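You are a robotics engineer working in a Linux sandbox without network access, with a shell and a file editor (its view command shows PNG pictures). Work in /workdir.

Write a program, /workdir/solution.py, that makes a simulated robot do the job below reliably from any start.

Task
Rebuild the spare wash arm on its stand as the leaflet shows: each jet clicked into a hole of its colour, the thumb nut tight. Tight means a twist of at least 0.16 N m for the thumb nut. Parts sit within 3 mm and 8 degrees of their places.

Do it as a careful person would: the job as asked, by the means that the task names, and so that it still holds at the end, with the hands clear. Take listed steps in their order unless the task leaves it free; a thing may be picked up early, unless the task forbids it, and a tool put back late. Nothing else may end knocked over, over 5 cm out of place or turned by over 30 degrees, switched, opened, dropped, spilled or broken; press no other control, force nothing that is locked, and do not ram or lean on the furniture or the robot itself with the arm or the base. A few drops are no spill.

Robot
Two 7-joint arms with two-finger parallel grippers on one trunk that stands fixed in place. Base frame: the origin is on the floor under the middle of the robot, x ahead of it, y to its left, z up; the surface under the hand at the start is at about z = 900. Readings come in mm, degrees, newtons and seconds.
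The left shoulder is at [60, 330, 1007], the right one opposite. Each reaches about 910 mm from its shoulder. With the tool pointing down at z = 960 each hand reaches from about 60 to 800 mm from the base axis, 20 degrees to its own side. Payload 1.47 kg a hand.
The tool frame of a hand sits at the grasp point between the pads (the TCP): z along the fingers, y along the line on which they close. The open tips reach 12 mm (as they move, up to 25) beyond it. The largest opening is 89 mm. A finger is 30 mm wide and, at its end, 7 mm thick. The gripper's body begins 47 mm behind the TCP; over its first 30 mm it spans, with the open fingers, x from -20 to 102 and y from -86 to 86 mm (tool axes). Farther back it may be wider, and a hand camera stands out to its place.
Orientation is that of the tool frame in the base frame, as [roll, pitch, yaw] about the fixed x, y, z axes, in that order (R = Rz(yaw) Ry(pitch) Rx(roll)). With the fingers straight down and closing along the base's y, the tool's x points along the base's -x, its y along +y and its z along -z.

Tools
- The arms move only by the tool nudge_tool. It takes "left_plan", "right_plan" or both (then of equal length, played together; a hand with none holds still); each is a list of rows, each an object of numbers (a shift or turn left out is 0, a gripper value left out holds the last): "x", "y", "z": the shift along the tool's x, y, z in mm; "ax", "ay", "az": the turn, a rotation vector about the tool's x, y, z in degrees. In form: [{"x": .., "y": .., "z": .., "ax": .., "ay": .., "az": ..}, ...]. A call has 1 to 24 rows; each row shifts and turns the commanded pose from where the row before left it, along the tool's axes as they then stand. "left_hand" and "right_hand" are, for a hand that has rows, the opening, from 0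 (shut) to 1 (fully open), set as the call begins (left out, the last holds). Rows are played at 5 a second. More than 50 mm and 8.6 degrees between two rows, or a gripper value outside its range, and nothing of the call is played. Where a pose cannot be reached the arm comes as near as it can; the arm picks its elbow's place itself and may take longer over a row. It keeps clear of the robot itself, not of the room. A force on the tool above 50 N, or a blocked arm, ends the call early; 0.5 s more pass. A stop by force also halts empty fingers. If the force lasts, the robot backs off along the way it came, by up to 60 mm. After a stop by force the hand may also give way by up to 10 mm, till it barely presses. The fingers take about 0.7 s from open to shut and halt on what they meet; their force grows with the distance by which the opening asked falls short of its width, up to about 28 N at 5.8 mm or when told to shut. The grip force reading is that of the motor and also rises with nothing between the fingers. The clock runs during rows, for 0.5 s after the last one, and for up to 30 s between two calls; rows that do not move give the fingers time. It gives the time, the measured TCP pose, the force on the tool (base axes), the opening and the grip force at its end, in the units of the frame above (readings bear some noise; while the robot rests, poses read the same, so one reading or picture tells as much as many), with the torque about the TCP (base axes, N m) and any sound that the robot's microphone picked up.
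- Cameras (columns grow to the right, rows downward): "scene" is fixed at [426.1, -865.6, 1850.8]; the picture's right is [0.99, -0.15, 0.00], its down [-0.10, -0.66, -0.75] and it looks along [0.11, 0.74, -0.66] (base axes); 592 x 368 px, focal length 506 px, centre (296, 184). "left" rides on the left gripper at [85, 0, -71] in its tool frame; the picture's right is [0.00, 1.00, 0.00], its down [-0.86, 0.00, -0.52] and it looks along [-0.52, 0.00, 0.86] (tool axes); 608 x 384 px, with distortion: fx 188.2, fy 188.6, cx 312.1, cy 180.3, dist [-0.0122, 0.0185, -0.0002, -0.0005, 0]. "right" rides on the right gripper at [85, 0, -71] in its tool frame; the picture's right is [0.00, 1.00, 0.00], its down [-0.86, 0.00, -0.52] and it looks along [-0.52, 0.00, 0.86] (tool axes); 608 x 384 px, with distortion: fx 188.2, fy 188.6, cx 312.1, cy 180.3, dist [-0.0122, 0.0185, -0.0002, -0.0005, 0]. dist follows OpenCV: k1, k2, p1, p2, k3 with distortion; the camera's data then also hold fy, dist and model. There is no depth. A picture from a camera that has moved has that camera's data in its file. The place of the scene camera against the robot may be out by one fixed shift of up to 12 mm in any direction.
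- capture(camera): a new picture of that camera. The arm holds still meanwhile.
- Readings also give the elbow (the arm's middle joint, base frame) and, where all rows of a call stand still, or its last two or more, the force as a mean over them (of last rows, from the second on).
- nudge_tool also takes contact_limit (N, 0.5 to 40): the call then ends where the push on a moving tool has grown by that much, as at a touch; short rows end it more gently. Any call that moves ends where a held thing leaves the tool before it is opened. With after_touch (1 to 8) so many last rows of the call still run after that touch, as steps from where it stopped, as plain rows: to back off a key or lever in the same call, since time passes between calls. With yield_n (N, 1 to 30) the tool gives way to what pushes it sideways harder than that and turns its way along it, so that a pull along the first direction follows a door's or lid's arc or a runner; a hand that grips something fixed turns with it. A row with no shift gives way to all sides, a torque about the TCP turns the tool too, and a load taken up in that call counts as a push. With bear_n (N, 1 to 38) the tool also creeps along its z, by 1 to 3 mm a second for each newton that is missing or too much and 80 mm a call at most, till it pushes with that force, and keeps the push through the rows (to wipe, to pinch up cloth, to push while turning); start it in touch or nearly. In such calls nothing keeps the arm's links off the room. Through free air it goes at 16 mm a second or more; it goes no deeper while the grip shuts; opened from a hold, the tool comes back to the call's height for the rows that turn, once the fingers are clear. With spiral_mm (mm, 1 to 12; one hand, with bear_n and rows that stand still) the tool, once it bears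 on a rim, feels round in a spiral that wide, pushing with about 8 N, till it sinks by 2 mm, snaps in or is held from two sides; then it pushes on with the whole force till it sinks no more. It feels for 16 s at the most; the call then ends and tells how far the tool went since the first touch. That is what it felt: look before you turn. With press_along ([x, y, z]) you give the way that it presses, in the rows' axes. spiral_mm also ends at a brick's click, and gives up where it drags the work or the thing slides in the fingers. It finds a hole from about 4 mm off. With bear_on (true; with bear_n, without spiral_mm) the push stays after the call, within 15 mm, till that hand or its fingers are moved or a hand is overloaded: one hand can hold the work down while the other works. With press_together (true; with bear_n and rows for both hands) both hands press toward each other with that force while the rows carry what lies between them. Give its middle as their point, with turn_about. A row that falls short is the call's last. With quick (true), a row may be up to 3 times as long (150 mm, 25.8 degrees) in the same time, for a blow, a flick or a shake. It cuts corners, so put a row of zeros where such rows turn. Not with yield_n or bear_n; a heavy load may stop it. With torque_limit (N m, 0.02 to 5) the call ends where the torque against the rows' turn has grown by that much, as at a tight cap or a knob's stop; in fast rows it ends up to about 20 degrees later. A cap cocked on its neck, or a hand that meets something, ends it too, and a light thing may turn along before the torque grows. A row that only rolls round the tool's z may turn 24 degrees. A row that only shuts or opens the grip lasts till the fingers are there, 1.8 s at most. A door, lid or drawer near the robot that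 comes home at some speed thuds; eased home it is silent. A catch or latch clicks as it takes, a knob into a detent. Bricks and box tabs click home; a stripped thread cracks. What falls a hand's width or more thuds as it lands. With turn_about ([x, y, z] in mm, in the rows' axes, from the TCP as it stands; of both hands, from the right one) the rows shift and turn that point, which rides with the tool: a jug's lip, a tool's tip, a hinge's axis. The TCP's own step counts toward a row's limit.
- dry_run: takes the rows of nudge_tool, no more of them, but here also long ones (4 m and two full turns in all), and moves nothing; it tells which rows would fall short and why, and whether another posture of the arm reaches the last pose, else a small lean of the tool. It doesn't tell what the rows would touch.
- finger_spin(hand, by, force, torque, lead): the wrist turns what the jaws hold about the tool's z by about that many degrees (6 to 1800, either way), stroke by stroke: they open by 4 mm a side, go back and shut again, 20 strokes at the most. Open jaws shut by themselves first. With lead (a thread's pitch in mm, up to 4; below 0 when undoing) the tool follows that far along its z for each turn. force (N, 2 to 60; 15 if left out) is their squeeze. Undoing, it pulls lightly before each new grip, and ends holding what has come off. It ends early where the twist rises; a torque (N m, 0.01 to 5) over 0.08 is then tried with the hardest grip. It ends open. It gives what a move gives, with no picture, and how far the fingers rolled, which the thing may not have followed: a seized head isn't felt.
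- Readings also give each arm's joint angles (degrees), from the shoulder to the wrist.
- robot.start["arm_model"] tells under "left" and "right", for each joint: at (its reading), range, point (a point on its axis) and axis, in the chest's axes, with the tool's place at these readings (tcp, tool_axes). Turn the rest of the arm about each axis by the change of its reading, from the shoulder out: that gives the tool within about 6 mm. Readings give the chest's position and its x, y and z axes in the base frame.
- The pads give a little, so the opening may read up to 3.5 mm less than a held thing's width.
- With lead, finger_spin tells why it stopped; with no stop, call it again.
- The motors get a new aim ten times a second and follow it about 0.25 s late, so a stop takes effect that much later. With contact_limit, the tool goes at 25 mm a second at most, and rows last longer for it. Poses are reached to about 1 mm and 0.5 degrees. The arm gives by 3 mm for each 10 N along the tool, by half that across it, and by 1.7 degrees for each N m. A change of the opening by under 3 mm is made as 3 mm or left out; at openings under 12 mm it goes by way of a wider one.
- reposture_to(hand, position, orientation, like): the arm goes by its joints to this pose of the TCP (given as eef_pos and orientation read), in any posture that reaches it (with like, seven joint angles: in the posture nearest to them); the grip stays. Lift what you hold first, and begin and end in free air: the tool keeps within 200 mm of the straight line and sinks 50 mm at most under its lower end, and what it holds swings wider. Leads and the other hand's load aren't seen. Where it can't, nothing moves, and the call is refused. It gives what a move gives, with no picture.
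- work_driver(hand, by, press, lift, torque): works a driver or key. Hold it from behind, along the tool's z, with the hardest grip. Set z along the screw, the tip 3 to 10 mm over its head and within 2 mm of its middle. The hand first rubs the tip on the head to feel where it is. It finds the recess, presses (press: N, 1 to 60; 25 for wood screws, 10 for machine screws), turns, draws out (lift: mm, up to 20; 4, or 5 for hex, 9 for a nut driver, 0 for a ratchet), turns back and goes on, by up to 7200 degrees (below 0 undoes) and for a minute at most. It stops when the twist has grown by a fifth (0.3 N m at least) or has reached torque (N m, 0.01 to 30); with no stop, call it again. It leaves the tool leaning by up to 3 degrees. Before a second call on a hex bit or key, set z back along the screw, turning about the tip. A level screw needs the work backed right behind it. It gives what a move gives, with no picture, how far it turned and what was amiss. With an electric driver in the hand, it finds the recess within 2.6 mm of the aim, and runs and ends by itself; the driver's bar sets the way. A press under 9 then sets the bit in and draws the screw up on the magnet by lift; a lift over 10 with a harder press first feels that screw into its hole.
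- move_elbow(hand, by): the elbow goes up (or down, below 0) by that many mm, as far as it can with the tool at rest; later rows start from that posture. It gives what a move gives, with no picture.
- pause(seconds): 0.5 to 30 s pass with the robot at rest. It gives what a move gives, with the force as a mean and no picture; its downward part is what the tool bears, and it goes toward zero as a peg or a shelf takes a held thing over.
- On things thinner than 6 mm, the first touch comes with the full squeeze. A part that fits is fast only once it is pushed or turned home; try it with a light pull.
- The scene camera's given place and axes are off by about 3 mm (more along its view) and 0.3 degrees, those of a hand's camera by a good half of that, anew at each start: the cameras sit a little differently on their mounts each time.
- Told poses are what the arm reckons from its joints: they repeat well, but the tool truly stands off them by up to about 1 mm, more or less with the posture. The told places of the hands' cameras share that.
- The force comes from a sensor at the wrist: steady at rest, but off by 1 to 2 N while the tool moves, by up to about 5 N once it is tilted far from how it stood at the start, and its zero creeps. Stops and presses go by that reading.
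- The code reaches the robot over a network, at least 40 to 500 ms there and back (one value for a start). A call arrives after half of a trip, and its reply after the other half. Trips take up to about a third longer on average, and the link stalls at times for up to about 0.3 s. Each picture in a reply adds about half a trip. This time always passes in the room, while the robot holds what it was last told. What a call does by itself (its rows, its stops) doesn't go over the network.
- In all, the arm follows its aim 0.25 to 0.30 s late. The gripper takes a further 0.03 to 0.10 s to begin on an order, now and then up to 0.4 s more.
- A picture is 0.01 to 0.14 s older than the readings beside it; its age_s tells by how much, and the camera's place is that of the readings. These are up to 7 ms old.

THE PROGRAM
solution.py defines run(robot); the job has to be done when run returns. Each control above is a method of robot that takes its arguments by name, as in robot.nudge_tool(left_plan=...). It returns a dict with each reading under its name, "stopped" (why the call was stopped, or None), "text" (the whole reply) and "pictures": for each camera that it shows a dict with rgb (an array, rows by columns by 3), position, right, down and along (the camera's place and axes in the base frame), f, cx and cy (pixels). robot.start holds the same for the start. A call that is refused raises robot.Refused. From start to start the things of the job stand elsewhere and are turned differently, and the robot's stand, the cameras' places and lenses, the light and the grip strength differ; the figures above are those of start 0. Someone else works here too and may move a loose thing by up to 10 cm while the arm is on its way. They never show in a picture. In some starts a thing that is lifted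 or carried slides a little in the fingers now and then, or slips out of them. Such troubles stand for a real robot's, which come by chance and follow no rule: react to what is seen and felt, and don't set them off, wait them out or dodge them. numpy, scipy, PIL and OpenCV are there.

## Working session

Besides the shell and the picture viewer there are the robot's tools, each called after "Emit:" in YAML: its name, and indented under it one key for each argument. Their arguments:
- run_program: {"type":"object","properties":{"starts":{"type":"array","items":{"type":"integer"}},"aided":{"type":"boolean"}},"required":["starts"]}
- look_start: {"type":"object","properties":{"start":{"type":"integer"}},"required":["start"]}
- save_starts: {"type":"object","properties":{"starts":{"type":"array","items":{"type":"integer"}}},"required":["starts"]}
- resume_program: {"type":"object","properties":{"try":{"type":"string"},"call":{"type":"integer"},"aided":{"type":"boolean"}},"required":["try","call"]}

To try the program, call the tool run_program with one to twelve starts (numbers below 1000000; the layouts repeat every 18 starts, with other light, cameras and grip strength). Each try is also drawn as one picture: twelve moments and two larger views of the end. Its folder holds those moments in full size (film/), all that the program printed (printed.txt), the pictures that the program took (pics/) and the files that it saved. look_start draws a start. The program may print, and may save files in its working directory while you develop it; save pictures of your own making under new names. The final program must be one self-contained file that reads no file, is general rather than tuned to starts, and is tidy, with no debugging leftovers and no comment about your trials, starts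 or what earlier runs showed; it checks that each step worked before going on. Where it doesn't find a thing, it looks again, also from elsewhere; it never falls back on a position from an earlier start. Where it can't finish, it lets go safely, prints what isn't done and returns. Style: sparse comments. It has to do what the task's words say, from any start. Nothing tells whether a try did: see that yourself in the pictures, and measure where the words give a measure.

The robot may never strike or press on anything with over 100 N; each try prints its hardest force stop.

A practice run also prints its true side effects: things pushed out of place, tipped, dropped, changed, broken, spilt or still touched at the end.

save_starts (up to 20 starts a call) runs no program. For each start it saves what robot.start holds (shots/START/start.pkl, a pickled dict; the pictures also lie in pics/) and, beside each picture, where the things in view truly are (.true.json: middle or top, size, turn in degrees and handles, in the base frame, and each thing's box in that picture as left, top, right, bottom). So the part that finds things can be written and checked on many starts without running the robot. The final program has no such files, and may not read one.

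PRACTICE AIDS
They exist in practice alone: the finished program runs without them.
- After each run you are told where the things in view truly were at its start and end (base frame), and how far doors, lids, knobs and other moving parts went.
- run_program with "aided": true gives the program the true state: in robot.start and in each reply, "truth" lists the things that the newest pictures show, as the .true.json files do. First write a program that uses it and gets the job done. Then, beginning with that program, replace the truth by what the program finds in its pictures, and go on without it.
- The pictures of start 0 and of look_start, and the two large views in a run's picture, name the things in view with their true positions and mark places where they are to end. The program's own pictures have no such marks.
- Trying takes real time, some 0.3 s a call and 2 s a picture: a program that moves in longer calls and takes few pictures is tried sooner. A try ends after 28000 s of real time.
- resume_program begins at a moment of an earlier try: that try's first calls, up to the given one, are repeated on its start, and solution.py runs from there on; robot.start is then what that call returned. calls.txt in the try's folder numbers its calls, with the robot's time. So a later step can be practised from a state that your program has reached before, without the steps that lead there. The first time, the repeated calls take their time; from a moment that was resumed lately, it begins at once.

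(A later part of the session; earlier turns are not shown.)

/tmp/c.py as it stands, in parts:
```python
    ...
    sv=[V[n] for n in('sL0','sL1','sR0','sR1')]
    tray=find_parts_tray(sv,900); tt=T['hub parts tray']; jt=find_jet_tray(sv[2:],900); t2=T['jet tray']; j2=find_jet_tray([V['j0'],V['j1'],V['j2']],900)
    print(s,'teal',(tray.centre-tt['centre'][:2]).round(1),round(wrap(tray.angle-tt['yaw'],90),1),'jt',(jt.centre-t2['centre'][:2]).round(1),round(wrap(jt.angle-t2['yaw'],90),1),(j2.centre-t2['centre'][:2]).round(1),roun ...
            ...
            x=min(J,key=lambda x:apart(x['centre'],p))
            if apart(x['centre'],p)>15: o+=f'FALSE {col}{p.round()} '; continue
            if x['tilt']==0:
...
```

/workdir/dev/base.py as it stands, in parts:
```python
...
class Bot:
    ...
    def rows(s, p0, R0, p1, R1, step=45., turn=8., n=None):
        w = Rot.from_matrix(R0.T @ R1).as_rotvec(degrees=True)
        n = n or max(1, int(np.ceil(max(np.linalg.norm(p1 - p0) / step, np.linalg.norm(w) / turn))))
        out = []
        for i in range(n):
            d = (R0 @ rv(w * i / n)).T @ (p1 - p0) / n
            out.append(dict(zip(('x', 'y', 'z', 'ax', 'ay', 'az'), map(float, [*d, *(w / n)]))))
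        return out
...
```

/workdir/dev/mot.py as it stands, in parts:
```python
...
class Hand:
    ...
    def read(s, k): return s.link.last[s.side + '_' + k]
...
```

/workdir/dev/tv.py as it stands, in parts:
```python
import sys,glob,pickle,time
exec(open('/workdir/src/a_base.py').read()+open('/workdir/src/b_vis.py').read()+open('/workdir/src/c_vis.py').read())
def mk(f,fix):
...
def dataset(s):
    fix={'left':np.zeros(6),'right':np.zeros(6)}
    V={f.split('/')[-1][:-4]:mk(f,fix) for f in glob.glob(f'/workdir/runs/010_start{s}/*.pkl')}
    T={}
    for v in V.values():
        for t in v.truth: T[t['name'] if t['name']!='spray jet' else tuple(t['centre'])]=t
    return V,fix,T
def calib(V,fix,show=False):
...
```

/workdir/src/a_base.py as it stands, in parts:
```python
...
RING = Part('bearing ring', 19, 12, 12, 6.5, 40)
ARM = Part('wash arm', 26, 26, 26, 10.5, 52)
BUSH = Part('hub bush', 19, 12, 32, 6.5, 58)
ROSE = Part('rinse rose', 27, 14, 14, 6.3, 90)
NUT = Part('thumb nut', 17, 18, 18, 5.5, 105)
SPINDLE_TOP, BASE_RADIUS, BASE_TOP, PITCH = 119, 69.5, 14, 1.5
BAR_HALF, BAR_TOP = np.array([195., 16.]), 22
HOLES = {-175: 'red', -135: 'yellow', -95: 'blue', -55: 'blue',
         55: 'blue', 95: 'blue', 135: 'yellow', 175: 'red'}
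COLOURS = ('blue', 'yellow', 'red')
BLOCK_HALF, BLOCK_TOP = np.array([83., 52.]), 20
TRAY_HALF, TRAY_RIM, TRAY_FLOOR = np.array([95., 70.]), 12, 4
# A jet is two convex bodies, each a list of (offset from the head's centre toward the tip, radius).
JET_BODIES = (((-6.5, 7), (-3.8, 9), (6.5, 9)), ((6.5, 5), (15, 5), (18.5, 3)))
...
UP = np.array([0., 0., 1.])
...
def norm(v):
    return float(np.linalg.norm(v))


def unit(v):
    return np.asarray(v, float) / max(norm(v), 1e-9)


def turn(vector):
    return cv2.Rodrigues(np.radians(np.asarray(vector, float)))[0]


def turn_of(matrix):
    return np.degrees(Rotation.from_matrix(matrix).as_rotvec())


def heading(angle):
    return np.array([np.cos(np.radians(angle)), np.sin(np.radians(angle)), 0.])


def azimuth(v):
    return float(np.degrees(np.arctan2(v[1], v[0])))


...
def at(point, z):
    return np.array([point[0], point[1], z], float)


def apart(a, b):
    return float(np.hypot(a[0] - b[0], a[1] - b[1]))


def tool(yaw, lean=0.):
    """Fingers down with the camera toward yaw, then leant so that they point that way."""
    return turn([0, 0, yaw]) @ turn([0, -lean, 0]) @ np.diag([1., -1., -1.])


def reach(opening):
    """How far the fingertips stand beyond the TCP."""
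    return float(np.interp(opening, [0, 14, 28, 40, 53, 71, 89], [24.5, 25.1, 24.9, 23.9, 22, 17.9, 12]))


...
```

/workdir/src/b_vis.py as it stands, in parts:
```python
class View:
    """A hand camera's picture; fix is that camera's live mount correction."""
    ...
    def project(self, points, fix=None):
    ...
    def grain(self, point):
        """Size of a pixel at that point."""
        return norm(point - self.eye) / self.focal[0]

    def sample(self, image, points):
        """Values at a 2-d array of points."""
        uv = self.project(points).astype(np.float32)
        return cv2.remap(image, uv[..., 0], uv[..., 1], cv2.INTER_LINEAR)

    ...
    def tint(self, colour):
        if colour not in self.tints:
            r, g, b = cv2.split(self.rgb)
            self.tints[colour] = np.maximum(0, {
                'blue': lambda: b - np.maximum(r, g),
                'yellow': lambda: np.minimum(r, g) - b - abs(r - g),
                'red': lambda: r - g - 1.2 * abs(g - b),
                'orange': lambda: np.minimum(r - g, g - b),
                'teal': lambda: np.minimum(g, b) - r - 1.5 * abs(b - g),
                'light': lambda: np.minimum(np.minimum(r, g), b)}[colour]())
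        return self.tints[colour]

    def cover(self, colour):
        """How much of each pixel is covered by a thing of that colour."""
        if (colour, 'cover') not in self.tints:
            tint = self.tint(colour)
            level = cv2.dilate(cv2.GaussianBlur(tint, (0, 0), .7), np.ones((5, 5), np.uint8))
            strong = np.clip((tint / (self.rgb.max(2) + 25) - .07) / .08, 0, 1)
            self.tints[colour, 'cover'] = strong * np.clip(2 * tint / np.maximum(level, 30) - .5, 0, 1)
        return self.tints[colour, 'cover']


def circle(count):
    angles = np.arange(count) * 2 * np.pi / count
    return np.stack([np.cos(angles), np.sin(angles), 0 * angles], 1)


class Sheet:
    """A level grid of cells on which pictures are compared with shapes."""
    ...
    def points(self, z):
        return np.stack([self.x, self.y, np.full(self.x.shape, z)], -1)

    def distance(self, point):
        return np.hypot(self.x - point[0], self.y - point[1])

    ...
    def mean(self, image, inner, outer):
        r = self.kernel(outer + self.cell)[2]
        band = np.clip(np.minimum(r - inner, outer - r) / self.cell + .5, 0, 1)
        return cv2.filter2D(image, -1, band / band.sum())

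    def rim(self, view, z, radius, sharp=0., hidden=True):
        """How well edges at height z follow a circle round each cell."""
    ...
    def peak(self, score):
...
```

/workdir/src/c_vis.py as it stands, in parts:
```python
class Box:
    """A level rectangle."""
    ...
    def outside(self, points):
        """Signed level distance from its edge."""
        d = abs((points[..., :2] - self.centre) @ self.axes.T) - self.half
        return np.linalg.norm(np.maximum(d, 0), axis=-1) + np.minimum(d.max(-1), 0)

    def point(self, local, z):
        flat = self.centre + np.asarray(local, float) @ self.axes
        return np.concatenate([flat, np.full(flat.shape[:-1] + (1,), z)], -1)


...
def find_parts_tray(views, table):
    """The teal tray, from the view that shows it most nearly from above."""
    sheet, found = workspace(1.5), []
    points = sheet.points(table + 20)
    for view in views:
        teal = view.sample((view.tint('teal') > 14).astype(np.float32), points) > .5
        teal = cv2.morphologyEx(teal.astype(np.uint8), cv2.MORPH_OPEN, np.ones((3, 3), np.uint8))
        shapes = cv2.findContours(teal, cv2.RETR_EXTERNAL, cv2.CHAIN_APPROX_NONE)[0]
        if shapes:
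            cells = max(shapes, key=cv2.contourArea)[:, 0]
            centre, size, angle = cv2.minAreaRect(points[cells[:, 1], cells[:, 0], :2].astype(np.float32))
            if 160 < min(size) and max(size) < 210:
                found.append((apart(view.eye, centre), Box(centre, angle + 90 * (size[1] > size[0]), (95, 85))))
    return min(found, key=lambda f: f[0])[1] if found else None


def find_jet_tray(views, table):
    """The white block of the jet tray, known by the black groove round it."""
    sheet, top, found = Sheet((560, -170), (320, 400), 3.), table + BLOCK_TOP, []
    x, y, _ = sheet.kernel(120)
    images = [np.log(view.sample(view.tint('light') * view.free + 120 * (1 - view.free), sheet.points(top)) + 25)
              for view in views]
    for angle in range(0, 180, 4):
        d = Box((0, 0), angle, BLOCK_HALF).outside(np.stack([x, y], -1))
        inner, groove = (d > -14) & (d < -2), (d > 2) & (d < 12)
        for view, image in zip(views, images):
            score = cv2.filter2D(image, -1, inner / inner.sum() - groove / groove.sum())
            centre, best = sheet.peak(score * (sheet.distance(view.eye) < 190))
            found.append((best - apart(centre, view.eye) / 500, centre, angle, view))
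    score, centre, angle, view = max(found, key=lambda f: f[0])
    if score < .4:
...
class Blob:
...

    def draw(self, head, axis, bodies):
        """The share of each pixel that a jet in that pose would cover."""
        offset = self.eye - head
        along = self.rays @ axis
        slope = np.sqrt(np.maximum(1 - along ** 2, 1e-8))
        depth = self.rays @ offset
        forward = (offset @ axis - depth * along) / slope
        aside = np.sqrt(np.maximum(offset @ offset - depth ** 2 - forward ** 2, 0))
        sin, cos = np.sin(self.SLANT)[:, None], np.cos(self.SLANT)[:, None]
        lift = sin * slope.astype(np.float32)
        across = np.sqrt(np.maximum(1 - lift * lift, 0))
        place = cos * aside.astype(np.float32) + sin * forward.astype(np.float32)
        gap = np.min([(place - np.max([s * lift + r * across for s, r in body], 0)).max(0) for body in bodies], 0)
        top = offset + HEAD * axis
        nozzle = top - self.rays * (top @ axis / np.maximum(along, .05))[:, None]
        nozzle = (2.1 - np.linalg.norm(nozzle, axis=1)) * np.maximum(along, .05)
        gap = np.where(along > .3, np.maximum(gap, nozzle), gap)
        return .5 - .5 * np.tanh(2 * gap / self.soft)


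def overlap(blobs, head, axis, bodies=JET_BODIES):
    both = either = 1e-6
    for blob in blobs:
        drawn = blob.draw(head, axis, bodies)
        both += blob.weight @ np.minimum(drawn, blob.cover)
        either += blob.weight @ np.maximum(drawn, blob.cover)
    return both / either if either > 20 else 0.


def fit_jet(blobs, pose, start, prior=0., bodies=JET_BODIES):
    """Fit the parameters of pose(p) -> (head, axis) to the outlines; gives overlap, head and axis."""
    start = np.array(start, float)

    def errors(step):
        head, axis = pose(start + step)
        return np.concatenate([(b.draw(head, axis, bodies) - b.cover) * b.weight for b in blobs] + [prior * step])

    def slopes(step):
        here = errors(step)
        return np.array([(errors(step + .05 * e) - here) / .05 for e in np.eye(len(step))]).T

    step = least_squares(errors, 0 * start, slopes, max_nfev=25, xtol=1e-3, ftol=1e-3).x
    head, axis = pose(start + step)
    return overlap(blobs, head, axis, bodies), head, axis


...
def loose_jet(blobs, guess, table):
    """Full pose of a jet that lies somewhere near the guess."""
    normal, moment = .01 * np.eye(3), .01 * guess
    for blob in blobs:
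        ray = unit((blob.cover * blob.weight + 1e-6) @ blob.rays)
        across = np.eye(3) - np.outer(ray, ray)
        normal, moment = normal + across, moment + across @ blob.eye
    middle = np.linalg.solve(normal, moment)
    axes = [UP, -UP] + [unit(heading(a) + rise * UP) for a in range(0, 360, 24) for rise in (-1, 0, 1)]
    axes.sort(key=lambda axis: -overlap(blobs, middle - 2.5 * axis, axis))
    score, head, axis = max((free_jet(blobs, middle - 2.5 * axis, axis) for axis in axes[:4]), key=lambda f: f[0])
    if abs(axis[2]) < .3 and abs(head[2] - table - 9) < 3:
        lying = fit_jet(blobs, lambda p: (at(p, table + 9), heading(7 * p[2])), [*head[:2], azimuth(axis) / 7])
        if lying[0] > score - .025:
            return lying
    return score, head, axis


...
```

View /workdir/v/a.png

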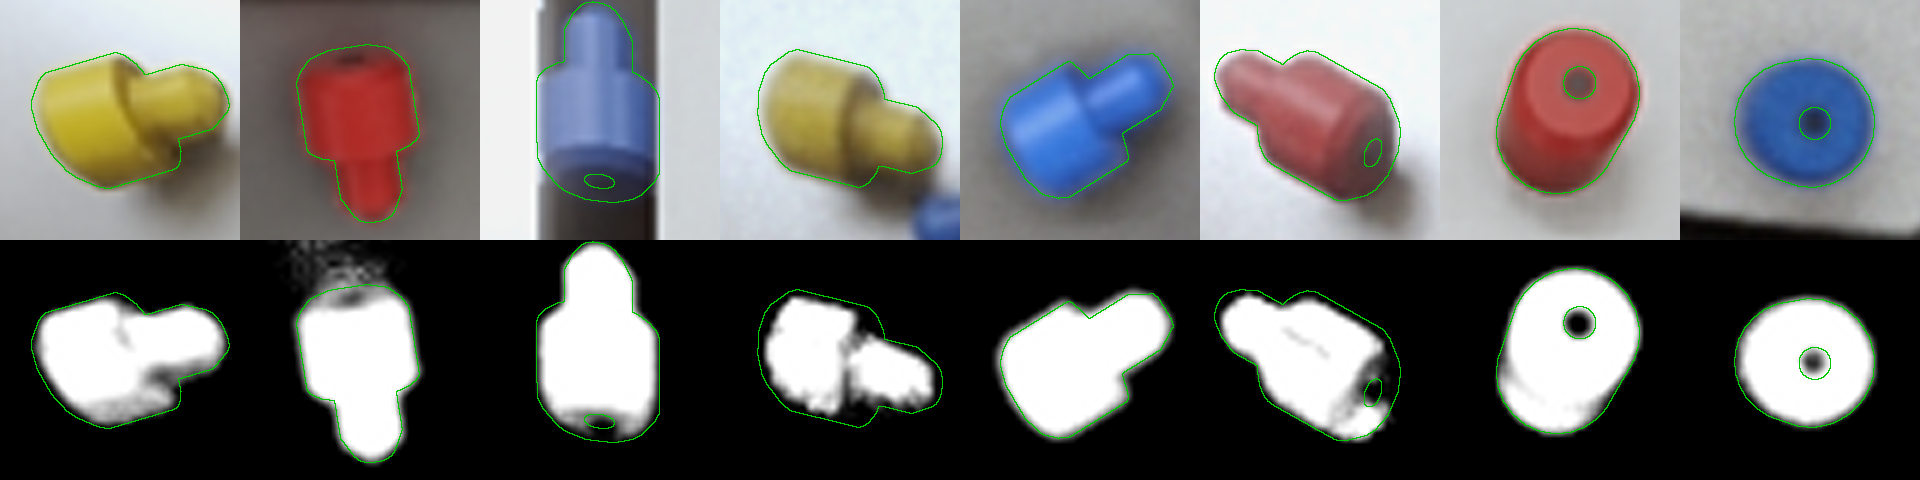

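```bash
cd /workdir/src; python3 - <<'E'
import re
s=open('b_vis.py').read()
s=s.replace("""            tint = self.tint(colour)
            level = cv2.dilate(cv2.GaussianBlur(tint, (0, 0), .7), np.ones((5, 5), np.uint8))
            strong = np.clip((tint / (self.rgb.max(2) + 25) - .07) / .08, 0, 1)
            self.tints[colour, 'cover'] = strong * np.clip(2 * tint / np.maximum(level, 30) - .5, 0, 1)
""","""            bright = self.rgb.max(2) + 30
            tint = self.tint(colour) * np.sqrt(200 / bright)
            level = cv2.dilate(cv2.GaussianBlur(tint, (0, 0), .7), np.ones((5, 5), np.uint8))
            strong = np.clip((self.tint(colour) / bright - .06) / .08, 0, 1)
            self.tints[colour, 'cover'] = strong * np.clip(2.3 * tint / np.maximum(level, 45) - .45, 0, 1)
""")
s=s.replace("np.minimum(r, g) - b - abs(r - g),","np.minimum(r, g) - b - .8 * abs(r - g),")
s=s.replace("np.minimum(g, b) - r - 1.5 * abs(b - g),","(np.minimum(g, b) - r - abs(b - g)) / (g + 20),")
open('b_vis.py','w').write(s)
s=open('c_vis.py').read()
s=s.replace("(view.tint('teal') > 14)","(view.tint('teal') > .1)")
s=s.replace("""    images = [np.log(view.sample(view.tint('light') * view.free + 120 * (1 - view.free), sheet.points(top)) + 25)
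              for view in views]
""","""    images = [view.sample(np.log((view.tint('light') + 25) / 120) * view.free, sheet.points(top)) for view in views]
""")
s=s.replace("(2.1 - np","(1.8 - np")
open('c_vis.py','w').write(s)
E
sed -i "s/o+=f'FALSE {col}{p.round()} '; continue/continue/; s/j2=find_jet_tray(\[V\['j0'\],V\['j1'\],V\['j2'\]\],900)/j2=find_jet_tray([V['j0'],V['j2'],V['sR1']],900)/" /tmp/c.py; python3 /tmp/c.py | grep -v "^  ring" | cut -c1-150
```

```text
1 teal [-3.9 -2.6] -0.5 jt [-0.  -1.6] 0.3 [0.1 1.4] 0.8
     yellow n2 0.87 err[ 1.  -0.1  0. ] tilt 90/90 az -163
     yellow n3 0.86 err[ 0.8 -0.5  0. ] tilt 90/90 az -163
     red n1 0.93 err[1.7 0.9 5.4] tilt 175/180 az -36
     red n3 0.89 err[0.4 0.1 1.1] tilt 178/180 az -179
  b0.88[0.5 0.4] b0.86[1.  0.1] b0.84[0.8 1.1] b0.82[1.2 0.7] y0.81[1.5 0.3] r0.83[0.8 0.6]  4.6
3 teal [-4.7  3.7] 0.1 jt [-0.3  1.7] -0.0 [-0.1 -2.4] 0.8
     blue n2 0.86 err[ 1.5  0.2 -0.4] tilt 86/93 az -0
     blue n3 0.90 err[ 0.7 -0.1  0.4] tilt 87/93 az 2
     yellow n2 0.82 err[-0.3 -0.8  0. ] tilt 90/90 az -73
     yellow n3 0.91 err[-0.3 -0.4  0. ] tilt 90/90 az -74
     red n2 0.86 err[-0.2  0.   0. ] tilt 90/90 az -170
     red n1 0.89 err[3.8 1.3 9.9] tilt 141/90 az -174
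  b0.85[-0.1 -0.7] b0.85[ 0.1 -0.5] b0.83[ 1.1 -0.4] y0.83[ 1.  -0.5] r0.83[ 0.1 -0.4]  4.2
5 teal [-3.8  3.2] 0.0 jt [-0.5  1.6] 0.5 [-0.5  1.6] 0.8
     blue n2 0.83 err[0.7 0.4 0.5] tilt 76/85 az -174
     blue n2 0.87 err[ 0.7 -0.4  1.6] tilt 83/85 az -176
     yellow n2 0.87 err[-5.   1.7  3.9] tilt 125/51 az 164
     yellow n3 0.90 err[-0.5 -0.8  0.8] tilt 55/51 az -21
     red n2 0.83 err[ 0.2 -0.   0. ] tilt 90/90 az 62
     red n3 0.87 err[-0.3 -0.9  0. ] tilt 90/90 az 61
  b0.86[-0.2 -0.4] b0.86[ 0.1 -0.3] b0.84[0.4 0.1] y0.85[ 0.5 -0.2] r0.84[ 0.3 -0.2]  4.4
7 teal [-2.8  1.8] 0.2 jt [-0.4 -0.1] 0.4 [-0.4 -0.1] 0.8
     blue n2 0.81 err[ 0.1 -0.3 -0.3] tilt 79/93 az 102
     blue n3 0.88 err[-0.2 -0.7  1. ] tilt 91/93 az 102
     yellow n2 0.86 err[ 0.4 -0.5  0.5] tilt 120/90 az -113
     yellow n3 0.84 err[ 0.6 -0.2  0. ] tilt 90/90 az -104
     red n2 0.87 err[-0.4 -0.7  0.7] tilt 174/180 az -168
     red n2 0.87 err[-0.4 -0.7  0.9] tilt 176/180 az -152
  b0.88[-0.1 -0.7] b0.87[-0.  -0.3] b0.85[ 1.  -0.4] y0.85[ 1.7 -0.4] r0.84[-0.  -0.7]  4.3
11 teal [-2.8  0.9] 0.0 jt [-1.3  1.7] -0.4 [-1.3  1.7] 0.8
     yellow n2 0.87 err[-0.9  0.   0.6] tilt 128/134 az -31
     yellow n2 0.92 err[-0.8 -0.5 -0.5] tilt 129/134 az -28
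     red n1 0.90 err[-0.1 -1.4  0. ] tilt 90/90 az -162
     red n2 0.91 err[ 0.2 -1.4  0. ] tilt 90/90 az -162
  b0.85[-0.6 -0.9] b0.84[-0.4 -0.8] b0.84[ 0.3 -0.3] b0.83[ 0.5 -1.1] y0.84[ 0.4 -1.5] r0.82[-0.  -0.8]  3.8
16 teal [-3.2 -1.4] -0.3 jt [-0.5  0.9] -0.4 [-0.7  2.1] 0.8
     blue n2 0.87 err[0.2 0.2 0. ] tilt 90/90 az -59
     blue n2 0.91 err[0.7 0.4 2.4] tilt 98/90 az -57
     yellow n2 0.73 err[-0.   0.2  0. ] tilt 90/90 az -33
     yellow n3 0.84 err[ 0.3 -0.1  0. ] tilt 90/90 az -33
     red n2 0.84 err[-0.6 -0.3  0. ] tilt 90/90 az 70
     red n3 0.89 err[-0.5 -0.2  0. ] tilt 90/90 az 70
  b0.88[-0.2  0.3] b0.85[0.1 0.2] b0.84[0.8 0.2] y0.82[1.3 0. ] r0.80[-0.3  0.1]  4.5
```

```bash
cd /workdir; cat > /tmp/d.py <<'E'
exec(open('/workdir/dev/tv.py').read())
I=[]
for s in (1,3,7):
    V,fix,T=dataset(s); calib(V,fix); tt=T['hub parts tray']
    for z in (908,914,920):
        o=f'{s} {z} '
        for n in ('sL0','sL1','bush'):
            view=V[n]; sheet=Sheet(tt['centre'],140,.5); points=sheet.points(z)
            teal=(view.sample(view.tint('teal'),points)>.15).astype(np.uint8)
            cells=max(cv2.findContours(teal,0,1)[0],key=cv2.contourArea)[:,0]
            c,size,a=cv2.minAreaRect(points[cells[:,1],cells[:,0],:2].astype(np.float32))
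            o+=f"{(np.array(c)-tt['centre'][:2]).round(1)} {np.sort(size).round(0)} | "
        print(o)
    t=T['jet tray']
    if s!=1:
        b=Box(t['centre'],t['yaw']+90,BLOCK_HALF); v=V['sR1' if s==7 else 'j0']
        for k,(ax,rng) in enumerate((((0,1),np.arange(-76,76,.25)),((1,0),np.arange(-100,100,.25)))):
            L=np.array([[np.array(ax)*r+np.array(ax[::-1])*o for r in rng] for o in np.arange(-6,6.)*(1)+(45 if k==0 else 0)*-1])
            p=v.sample(v.tint('light'),b.point(L,920)).mean(0); g=np.gradient(cv2.GaussianBlur(p[None],(0,1),2)[0])
            print('  edges',[(float(rng[i]),int(g[i])) for i in range(1,len(g)-1) if abs(g[i])>3 and abs(g[i])>=abs(g[i-1]) and abs(g[i])>abs(g[i+1])], (v.eye-t['centre']).round())
    if s==3:
        for part,n in((ROSE,'bush'),(ROSE,'sL1'),(ROSE,'nut'),(ROSE,'ring'),(NUT,'nut'),(NUT,'sL1'),(BUSH,'bush')):
            tr=T[part.name]; sh=Sheet(tr['centre'],36,.3); top=tr['foot_top_z'][1]; o=f'{part.name} {n} '
            for rs in (np.arange(part.radius-2,part.radius+1.1,.5),np.arange(4,8,.5)):
                m=max(((*sh.peak(sh.rim(V[n],top,r,.3)*(sh.distance(tr['centre'])<7)),r) for r in rs),key=lambda f:f[1]); o+=f"r{m[2]} {(m[0]-tr['centre'][:2]).round(1)} "
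            print(o,(V[n].eye-tr['centre']).round())
E
python3 /tmp/d.py
```

```text
1 908 [-1.7  0.4] [174. 191.] | [ 0.  -0.8] [179. 193.] | [-2.1  0.3] [174. 195.] | 
1 914 [-2.9 -1. ] [170. 187.] | [-1.3 -6.5] [175. 189.] | [ 1.9 -1.1] [168. 188.] | 
1 920 [-4.2 -2.4] [167. 183.] | [ -2.4 -12.3] [172. 185.] | [ 5.8 -2.7] [162. 181.] | 
3 908 [-0.7 -0.3] [174. 192.] | [-0.3  1.3] [173. 194.] | [-2.8  0.9] [176. 196.] | 
3 914 [-2.8  1.6] [170. 188.] | [-2.8 -1.4] [169. 190.] | [ 1.4 -0.3] [169. 189.] | 
3 920 [-5.   3.6] [167. 184.] | [-4.9 -3.6] [166. 186.] | [ 5.4 -1.3] [163. 182.] | 
  edges [(-66.0, -9), (-64.0, -4), (-60.0, 3), (-50.0, 23), (49.75, -20), (64.5, 5), (66.75, 11)] [-64.  11. 176.]
  edges [(-97.75, -3), (-90.5, -5), (-82.5, 22), (82.0, -26), (86.5, 16), (94.5, -30)] [-64.  11. 176.]
rinse rose bush r26.5 [ 1.6 -2.1] r4.0 [ 2.4 -0.3]  [ 77. -76. 167.]
rinse rose sL1 r27.0 [-2.  -2.2] r6.0 [-0.3 -0.3]  [-143. -162.  287.]
rinse rose nut r26.5 [-1.  -0.9] r6.5 [-0.4 -0.7]  [-26. -13. 161.]
rinse rose ring r26.5 [-0.1 -3.2] r6.5 [-0.4 -0.7]  [ 11. -98. 157.]
thumb nut nut r17.0 [ 0.  -0.3] r5.5 [ 0.7 -0.4]  [ 63.   2. 159.]
thumb nut sL1 r17.0 [ 0.1 -0. ] r5.5 [ 0.1 -0.4]  [ -54. -147.  285.]
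hub bush bush r19.0 [ 0.2 -0.1] r6.5 [ 0.3 -0. ]  [ 63.   1. 158.]
7 908 [-1.4  0.3] [174. 191.] | [0.1 1. ] [176. 193.] | [-1.6  1.2] [175. 196.] | 
7 914 [-2.6  1.1] [171. 187.] | [-1.  -2.9] [172. 189.] | [ 2.  -0.3] [168. 189.] | 
7 920 [-3.6  1.8] [167. 183.] | [-1.9 -6.6] [169. 185.] | [ 5.7 -1.9] [162. 182.] | 
  edges [(-66.5, -4), (-50.75, 9), (50.25, -9), (67.25, 5)] [-63.  28. 293.]
  edges [(-83.5, 10), (82.75, -10), (88.75, 10)] [-63.  28. 293.]
```

```bash
cd /workdir/src; python3 - <<'E'
s=open('a_base.py').read()
s=s.replace("np.array([83., 52.]), 20","np.array([82.6, 50.2]), 20")
s=s.replace("TRAY_HALF, TRAY_RIM, TRAY_FLOOR = np.array([95., 70.]), 12, 4","JET_TRAY_HALF, PARTS_TRAY_HALF, TRAY_RIM, TRAY_FLOOR = (95, 70), (95, 85), 12, 4")
open('a_base.py','w').write(s)
s=open('c_vis.py').read()
s=s.replace("points = sheet.points(table + 20)","points = sheet.points(table + TRAY_RIM - 1)").replace("(view.tint('teal') > .1)","(view.tint('teal') > .15)").replace("(95, 85))))","PARTS_TRAY_HALF)))")
s=s.replace("""    def draw(self, head, axis, bodies):
        \"\"\"The share of each pixel that a jet in that pose would cover.\"\"\"""","""    def draw(self, head, axis, bodies, swell=0.):
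        \"\"\"The share of each pixel that a jet in that pose would cover.\"\"\"""")
s=s.replace("return .5 - .5 * np.tanh(2 * gap / self.soft)","return .5 - .5 * np.tanh(2 * gap / self.soft - swell)")
s=s.replace("""def overlap(blobs, head, axis, bodies=JET_BODIES):""","""def overlap(blobs, head, axis, bodies=JET_BODIES, swell=0.):""").replace("drawn = blob.draw(head, axis, bodies)","drawn = blob.draw(head, axis, bodies, swell)")
s=s.replace("""    start = np.array(start, float)

    def errors(step):
        head, axis = pose(start + step)
        return np.concatenate([(b.draw(head, axis, bodies) - b.cover) * b.weight for b in blobs] + [prior * step])
""","""    start = np.array([*start, 0], float)
    prior = np.r_[np.broadcast_to(prior, len(start) - 1), 1.5]

    def errors(step):
        drawn = [blob.draw(*pose((start + step)[:-1]), bodies, step[-1]) for blob in blobs]
        return np.concatenate([(d - blob.cover) * blob.weight for d, blob in zip(drawn, blobs)] + [prior * step])
""")
s=s.replace("""    head, axis = pose(start + step)
    return overlap(blobs, head, axis, bodies), head, axis""","""    head, axis = pose((start + step)[:-1])
    return overlap(blobs, head, axis, bodies, step[-1]), head, axis""")
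s=s.replace("""    if abs(axis[2]) < .3 and abs(head[2] - table - 9) < 3:
        lying = fit_jet(blobs, lambda p: (at(p, table + 9), heading(7 * p[2])), [*head[:2], azimuth(axis) / 7])
        if lying[0] > score - .025:
            return lying
    return score, head, axis
""","""    flat = next(a for a in axes if a[2] == 0)
    lying = fit_jet(blobs, lambda p: (at(p, table + 9), heading(7 * p[2])),
                    [*(middle - 2.5 * flat)[:2], azimuth(flat) / 7])
    return lying if lying[0] > score - .025 and head[2] < table + 12.5 else (score, head, axis)
""")
s+='''
def fit_mounted_bar(view, centre, angle, filled, span, hidden=None):
    """Turn and rock of the mounted arm from its rings and jets; gives the match, centre and direction."""
    mask = view.free.copy()
    if hidden is not None:
        cv2.circle(mask, np.rint(view.project(hidden)).astype(int).tolist(), int(17 / view.grain(hidden)), 0, -1)
    images = {c: cv2.GaussianBlur(view.cover(c) * mask, (0, 0), 1.2) for c in COLOURS}
    spokes = circle(12)
    empty = np.r_[10.8 * spokes, 4 * spokes, 17 * spokes]
    taken = np.r_[6.5 * spokes + 12 * UP, 14 * spokes + 14 * UP, 14 * spokes + 2 * UP]
    weights = np.repeat([1., -.5, -.5], 12) / 12

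    def directions(p):
        turned, rock = np.radians(p[:, 0]), np.radians(p[:, 1])
        return np.stack([np.cos(turned) * np.cos(rock), np.sin(turned) * np.cos(rock), np.sin(rock)], 1)

    def match(p):
        total = -.004 * p[:, 1] ** 2 - .01 * (p[:, 2:] ** 2).sum(1)
        middles = centre + np.c_[p[:, 2:], 0 * total]
        for offset, colour in HOLES.items():
            points = (middles + offset * directions(p))[:, None] + (taken if offset in filled else empty)
            total = total + view.sample(images[colour], points) @ weights
        return total

    grid = np.array(list(product(angle + np.arange(-span, span, .5), np.arange(-4., 5), [0], [0])))
    best = grid[match(grid).argmax()]
    for size in (1., .7, .5, .3, .15):
        grid = best + size * np.array(list(product((-.4, 0, .4), (-.8, 0, .8), (-1, 0, 1), (-1, 0, 1))))
        best = grid[match(grid).argmax()]
    return match(best[None])[0], centre + [*best[2:], 0], directions(best[None])[0]

'''
open('c_vis.py','w').write(s)
E
cat > d_arm.py <<'E'

class Chain:
    """The arm's kinematics, used to foresee which paths it can follow."""

    def __init__(self, start, side):
        model = start['arm_model'][side]
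        chest, origin = np.array(start['chest axes'], float).T, np.array(start['chest position'], float)
        self.zero, self.limits = np.array(model['at'], float), np.array(model['range'], float)
        self.points = np.array(model['point']) @ chest.T + origin
        self.axes = np.array([unit(chest @ axis) for axis in model['axis']])
        self.tcp = chest @ model['tcp'] + origin
        self.tool = Rotation.from_matrix(chest @ np.array(model['tool_axes']).T).as_matrix()
        self.shoulder = self.points[0]

    def forward(self, joints):
        rotation, shift, points, axes = np.eye(3), np.zeros(3), [], []
        for point, axis, angle in zip(self.points, self.axes, joints - self.zero):
            points.append(rotation @ point + shift)
            axes.append(rotation @ axis)
            rotation = rotation @ turn(axis * angle)
            shift = points[-1] - rotation @ point
        return rotation @ self.tcp + shift, rotation @ self.tool, np.array(points), np.array(axes)

    def in_reach(self, point, axes):
        flange = point - 247 * axes[:, 2] - self.shoulder
        along = flange @ axes[:, 2]
        return 190 < np.hypot(np.sqrt(max(flange @ flange - along ** 2, 0)) - 76, along) < 634

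    def follow(self, joints, poses, table):
        """Joint angles at the end of these poses, or None where the arm would be strained or low."""
        joints = np.array(joints, float)
        margin = min(5, self.margin(joints) - 1)
        for point, axes in poses:
            for _ in range(10):
                tcp, rotation, points, hinges = self.forward(joints)
                error = np.r_[point - tcp, 200 * cv2.Rodrigues(axes @ rotation.T)[0][:, 0]]
                if abs(error).max() < .7:
                    break
                jacobian = np.vstack([np.cross(hinges, tcp - points).T, 200 * hinges.T])
                step = jacobian.T @ np.linalg.solve(jacobian @ jacobian.T + 25 * np.eye(6), error)
                joints += np.degrees(step) * min(1, .3 / abs(step).max())
            else:
                return None
            if (self.margin(joints) < margin or norm(points[4] - self.shoulder) > 641
                    or points[3, 2] < table + 150 or points[4, 2] < table + 115):
                return None
        return joints

    def margin(self, joints):
        return min((joints - self.limits[:, 0]).min(), (self.limits[:, 1] - joints).min())


def between(start, goal, stride=45., long_way=False):
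    """Poses along a straight line, short enough for one row each."""
    change = start[1].T @ goal[1]
    swing = np.cross(UP, change[:, 2])
    swing = unit(swing) * np.degrees(np.arctan2(norm(swing), change[2, 2]))
    roll = azimuth((turn(-swing) @ change)[:, 0])
    if long_way:
        roll -= np.copysign(360, roll)
    count = int(max(1, np.ceil(norm(goal[0] - start[0]) / stride), np.ceil(np.hypot(norm(swing), roll) / 8)))
    return [(start[0] + (goal[0] - start[0]) * f, start[1] @ turn(swing * f) @ turn(UP * roll * f))
            for f in np.linspace(0, 1, count + 1)]


def rows_of(poses):
    return [dict(zip(('x', 'y', 'z', 'ax', 'ay', 'az'), map(float, [*a.T @ (q - p), *turn_of(a.T @ b)])))
            for (p, a), (q, b) in zip(poses, poses[1:])]


def gripper_balls(opening):
    """The gripper as rows of x, y, z and radius in the tool frame."""
    tip, half = reach(opening), opening / 2
    balls = [(x, side * y, tip - back, 0) for side in (-1, 1) for x in (-15, -7.5, 0, 7.5, 15)
             for y in (half, half + 7.5) for back in (0, 8)]
    balls += [(x, side * (half + 4), tip - back, 6) for side in (-1, 1) for x in (-10, 0, 10) for back in (17, 26, 35)]
    balls += [(x, side * (half + out), tip - back, 12) for side in (-1, 1) for x in (-8, 8)
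              for back, out in ((46, 5), (58, 16), (72, 31))]
    balls += [(x, y * (half + 28), -62, 17) for x in (-5, 15) for y in np.linspace(-1, 1, 7)]
    balls += [(x, y, -70, 22) for x in (40, 62, 84) for y in (-18, 0, 18)]
    balls += [(0, y, -110, 45) for y in (-35, 0, 35)] + [(55, 0, -105, 42)]
    balls += [(0, 0, z, 58) for z in (-150, -195, -240)]
    return np.array(balls, float)


class Link:
    """Calls the robot and keeps its latest readings."""

    def __init__(self, robot):
        self.robot, self.last, self.snaps = robot, dict(robot.start), 0

    def call(self, name, **arguments):
        reply = getattr(self.robot, name)(**arguments)
        self.last.update(reply)
        for line in reply['text'].splitlines():
            if line.startswith('heard'):
                self.snaps += line.count('snap')
        trace(self, name, arguments, reply)  #D
        return reply


class Hand:
    def __init__(self, link, side):
        self.link, self.side, self.out = link, side, 1 if side == 'left' else -1
        self.chain = Chain(link.robot.start, side)
        self.fix = np.zeros(6)
        self.load = np.zeros((0, 4))
        self.rest = np.array([340., 470 * self.out, 1150]), tool(25 * self.out, 10)
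        self.ready = np.array([430., 220 * self.out, 1120]), tool(-15 * self.out, 15)

    def read(self, name):
        return np.array(self.link.last[f'{self.side}_{name}'], float)

    @property
    def point(self):
        return self.read('eef_pos')

    @property
    def axes(self):
        return Rotation.from_euler('xyz', self.read('orientation'), degrees=True).as_matrix()

    @property
    def pose(self):
        return self.point, self.axes

    @property
    def opening(self):
        return float(self.read('opening'))

    def bearing(self, point):
        return azimuth(point - self.chain.shoulder)

    def play(self, rows, opening=None, **options):
        """Play rows; gives the reason for a stop, or None."""
        if opening is not None:
            options[f'{self.side}_hand'] = float(np.clip(opening / 89, 0, 1))
        for first in range(0, len(rows), 24):
            stop = self.link.call('nudge_tool', **{f'{self.side}_plan': rows[first:first + 24]}, **options)['stopped']
            if stop:
                return stop

    def move(self, point, axes=None, stride=45., long_way=False, **options):
        goal = point, self.axes if axes is None else axes
        return self.play(rows_of(between(self.pose, goal, stride, long_way)), **options)

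    def settle(self, point, axes=None, within=.4, **options):
        """Repeat a short move until the joints' slack is taken up."""
        axes = self.axes if axes is None else axes
        for _ in range(6):
            if norm((self.point - point) * [1, 1, .6]) < within and norm(turn_of(self.axes.T @ axes)) < 1:
                return None
            stop = self.move(point, axes, 20, **options)
            if stop:
                return stop

    def feel(self, point, axes=None, force=4):
        """Move gently; tells whether something was touched on the way."""
        return bool(self.move(point, axes, 5, contact_limit=force))

    def rise(self, z):
        """Straight up to that height, also out of a press."""
        goal, axes = at(self.point, z), self.axes
        for _ in range(5):
            if self.point[2] > z - 2:
                break
            self.move(goal, axes, 12 if z - self.point[2] < 45 else 25)

    def grip(self, opening):
        self.play([{}] * (4 if abs(self.opening - opening) > 25 else 3), opening)
        if opening:
            self.load = np.zeros((0, 4))

    def carry(self, points, radius):
        points = (np.array(points) - self.point) @ self.axes
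        self.load = np.c_[points, np.full(len(points), radius)]

    def force(self):
        self.link.call('pause', seconds=.5)
        return self.read('mean force')

    def look(self):
        picture = self.link.call('capture', camera=self.side)['pictures'][self.side]
        keep(self, picture)  #D
        return View(picture, *self.pose, self.opening, self.fix)


class Jet:
    def __init__(self, colour, head, axis, racked=False):
        self.colour, self.head, self.axis, self.racked = colour, head, axis, racked


class Scene:
    """What is known to stand on the table, and paths round it."""

    def __init__(self, table):
        self.table = table
        self.stand = self.bar = self.block = self.parts_tray = None
        self.parts, self.mounted, self.jets, self.filled = {}, [], [], set()

    @property
    def bar_top(self):
        return self.table + BAR_TOP + (ARM.seat if ARM in self.mounted else 0)

    def hole(self, offset):
        return self.bar.point((offset, 0), self.bar_top)

    def floor(self, point):
        """Height of what lies under a loose thing."""
        if self.block is not None and self.block.outside(point) < 0:
            return self.table + BLOCK_TOP
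        if self.parts_tray is not None and self.parts_tray.outside(point) < 0:
            return self.table + TRAY_FLOOR
        return self.table + (BASE_TOP if apart(point, self.stand) < BASE_RADIUS else 0)

    def solids(self, but=None):
        """Upright prisms as (box, rounding, top)."""
        def post(point, radius, top):
            return Box(point, 0, (0, 0)), radius, top

        def rim(box, half):
            return [(Box(box.point(side * np.eye(2)[k] * (half[k] - 2), 0), box.angle + 90 * k, (0, half[1 - k] - 2)),
                     2, self.table + TRAY_RIM) for side in (-1, 1) for k in (0, 1)]

        table, solids = self.table, []
        if self.stand is not None:
            solids += [post(self.stand, 70, table + BASE_TOP), post(self.stand, 16, table + RING.seat),
                       post(self.stand, 9, table + SPINDLE_TOP)]
            solids += [post(self.stand, part.radius, table + part.seat + part.height) for part in self.mounted]
        if self.bar is not None and but is not ARM:
            solids += [(self.bar, 0, self.bar_top), post(self.bar.centre, ARM.radius, self.bar_top + 4)]
            solids += [post(self.hole(offset), 9, self.bar_top + 15) for offset in self.filled]
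        if self.block is not None:
            solids += [(self.block, 0, table + BLOCK_TOP)] + rim(self.block, JET_TRAY_HALF)
        if self.parts_tray is not None:
            solids += [(self.parts_tray, 0, table + TRAY_FLOOR)] + rim(self.parts_tray, PARTS_TRAY_HALF)
        solids += [post(top, part.radius, top[2]) for part, top in self.parts.items() if part is not but]
        for jet in self.jets:
            if jet is not but:
                for offset, radius in ((-2, 9), (2, 9), (14, 5)):
                    point = jet.head + offset * jet.axis
                    solids.append(post(point, radius, point[2] + (4.5 if jet.racked else radius)))
        return solids

    def clearance(self, poses, balls, but=None, slack=0.):
        """Least gap for each pose; slack widens all things sideways."""
        points = np.array([point + balls[:, :3] @ axes.T for point, axes in poses])
        gaps = points[..., 2] - self.table
        for box, rounding, top in self.solids(but):
            near = points[..., 2] - top - balls[:, 3] < 30
            side, above = box.outside(points[near]) - rounding - slack, points[near][:, 2] - top
            gap = np.hypot(np.maximum(side, 0), np.maximum(above, 0)) + np.minimum(np.maximum(side, above), 0)
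            gaps[near] = np.minimum(gaps[near], gap)
        return np.minimum((gaps - balls[:, 3]).min(1), 30)

    def overreach(self, pose):
        """How far the camera goes past the stand, toward the leaflet that leans behind it."""
        camera = pose[0] + pose[1] @ [102, 0, -62]
        return max(0., camera[0] - self.stand[0] - 90 - .6 * (camera[2] - self.table))

    def path(self, hand, state, stops, balls, but=None):
        """Legs through these poses and the state at the end, or None."""
        (pose, joints), legs = state, []
        ends = self.clearance([pose, stops[-1]], balls, but)
        for index, stop in enumerate(stops):
            need = min(12, ends[0] - 1 if index == 0 else 12, ends[1] - 1 if index == len(stops) - 1 else 12)
            if not hand.chain.in_reach(*stop):
                return None
            for long_way in (False, True):
                after = hand.chain.follow(joints, between(pose, stop, long_way=long_way)[1:], self.table)
                if after is not None:
                    break
            if after is None or self.clearance(between(pose, stop, 14, long_way), balls, but).min() < need:
                return None
            legs.append((stop, long_way))
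            pose, joints = stop, after
        return legs, (pose, joints)

    def route(self, hand, state, goal, balls, but=None):
        """The simplest path that keeps clear: straight, over the top, or by way of the ready pose."""
        def raised(pose, z):
            point = at(pose[0], max(z, pose[0][2]))
            for _ in range(12):
                if hand.chain.in_reach(point, pose[1]):
                    break
                point = point - 10 * heading(hand.bearing(point))
            return point, pose[1]

        start, table = state[0], self.table
        if not hand.chain.in_reach(*goal):
            return None
        low, high = max(start[0][2], goal[0][2], table + 125), table + 205
        for stops in ([], [raised(start, low), raised(goal, low)], [raised(start, high), raised(goal, high)],
                      [raised(start, high), hand.ready, raised(goal, high)]):
            stops = [s for s in stops if norm(s[0] - start[0]) > 1 and norm(s[0] - goal[0]) > 1]
            found = self.path(hand, state, stops + [goal], balls, but)
            if found:
                return found

E
```

```text
(no output)
```

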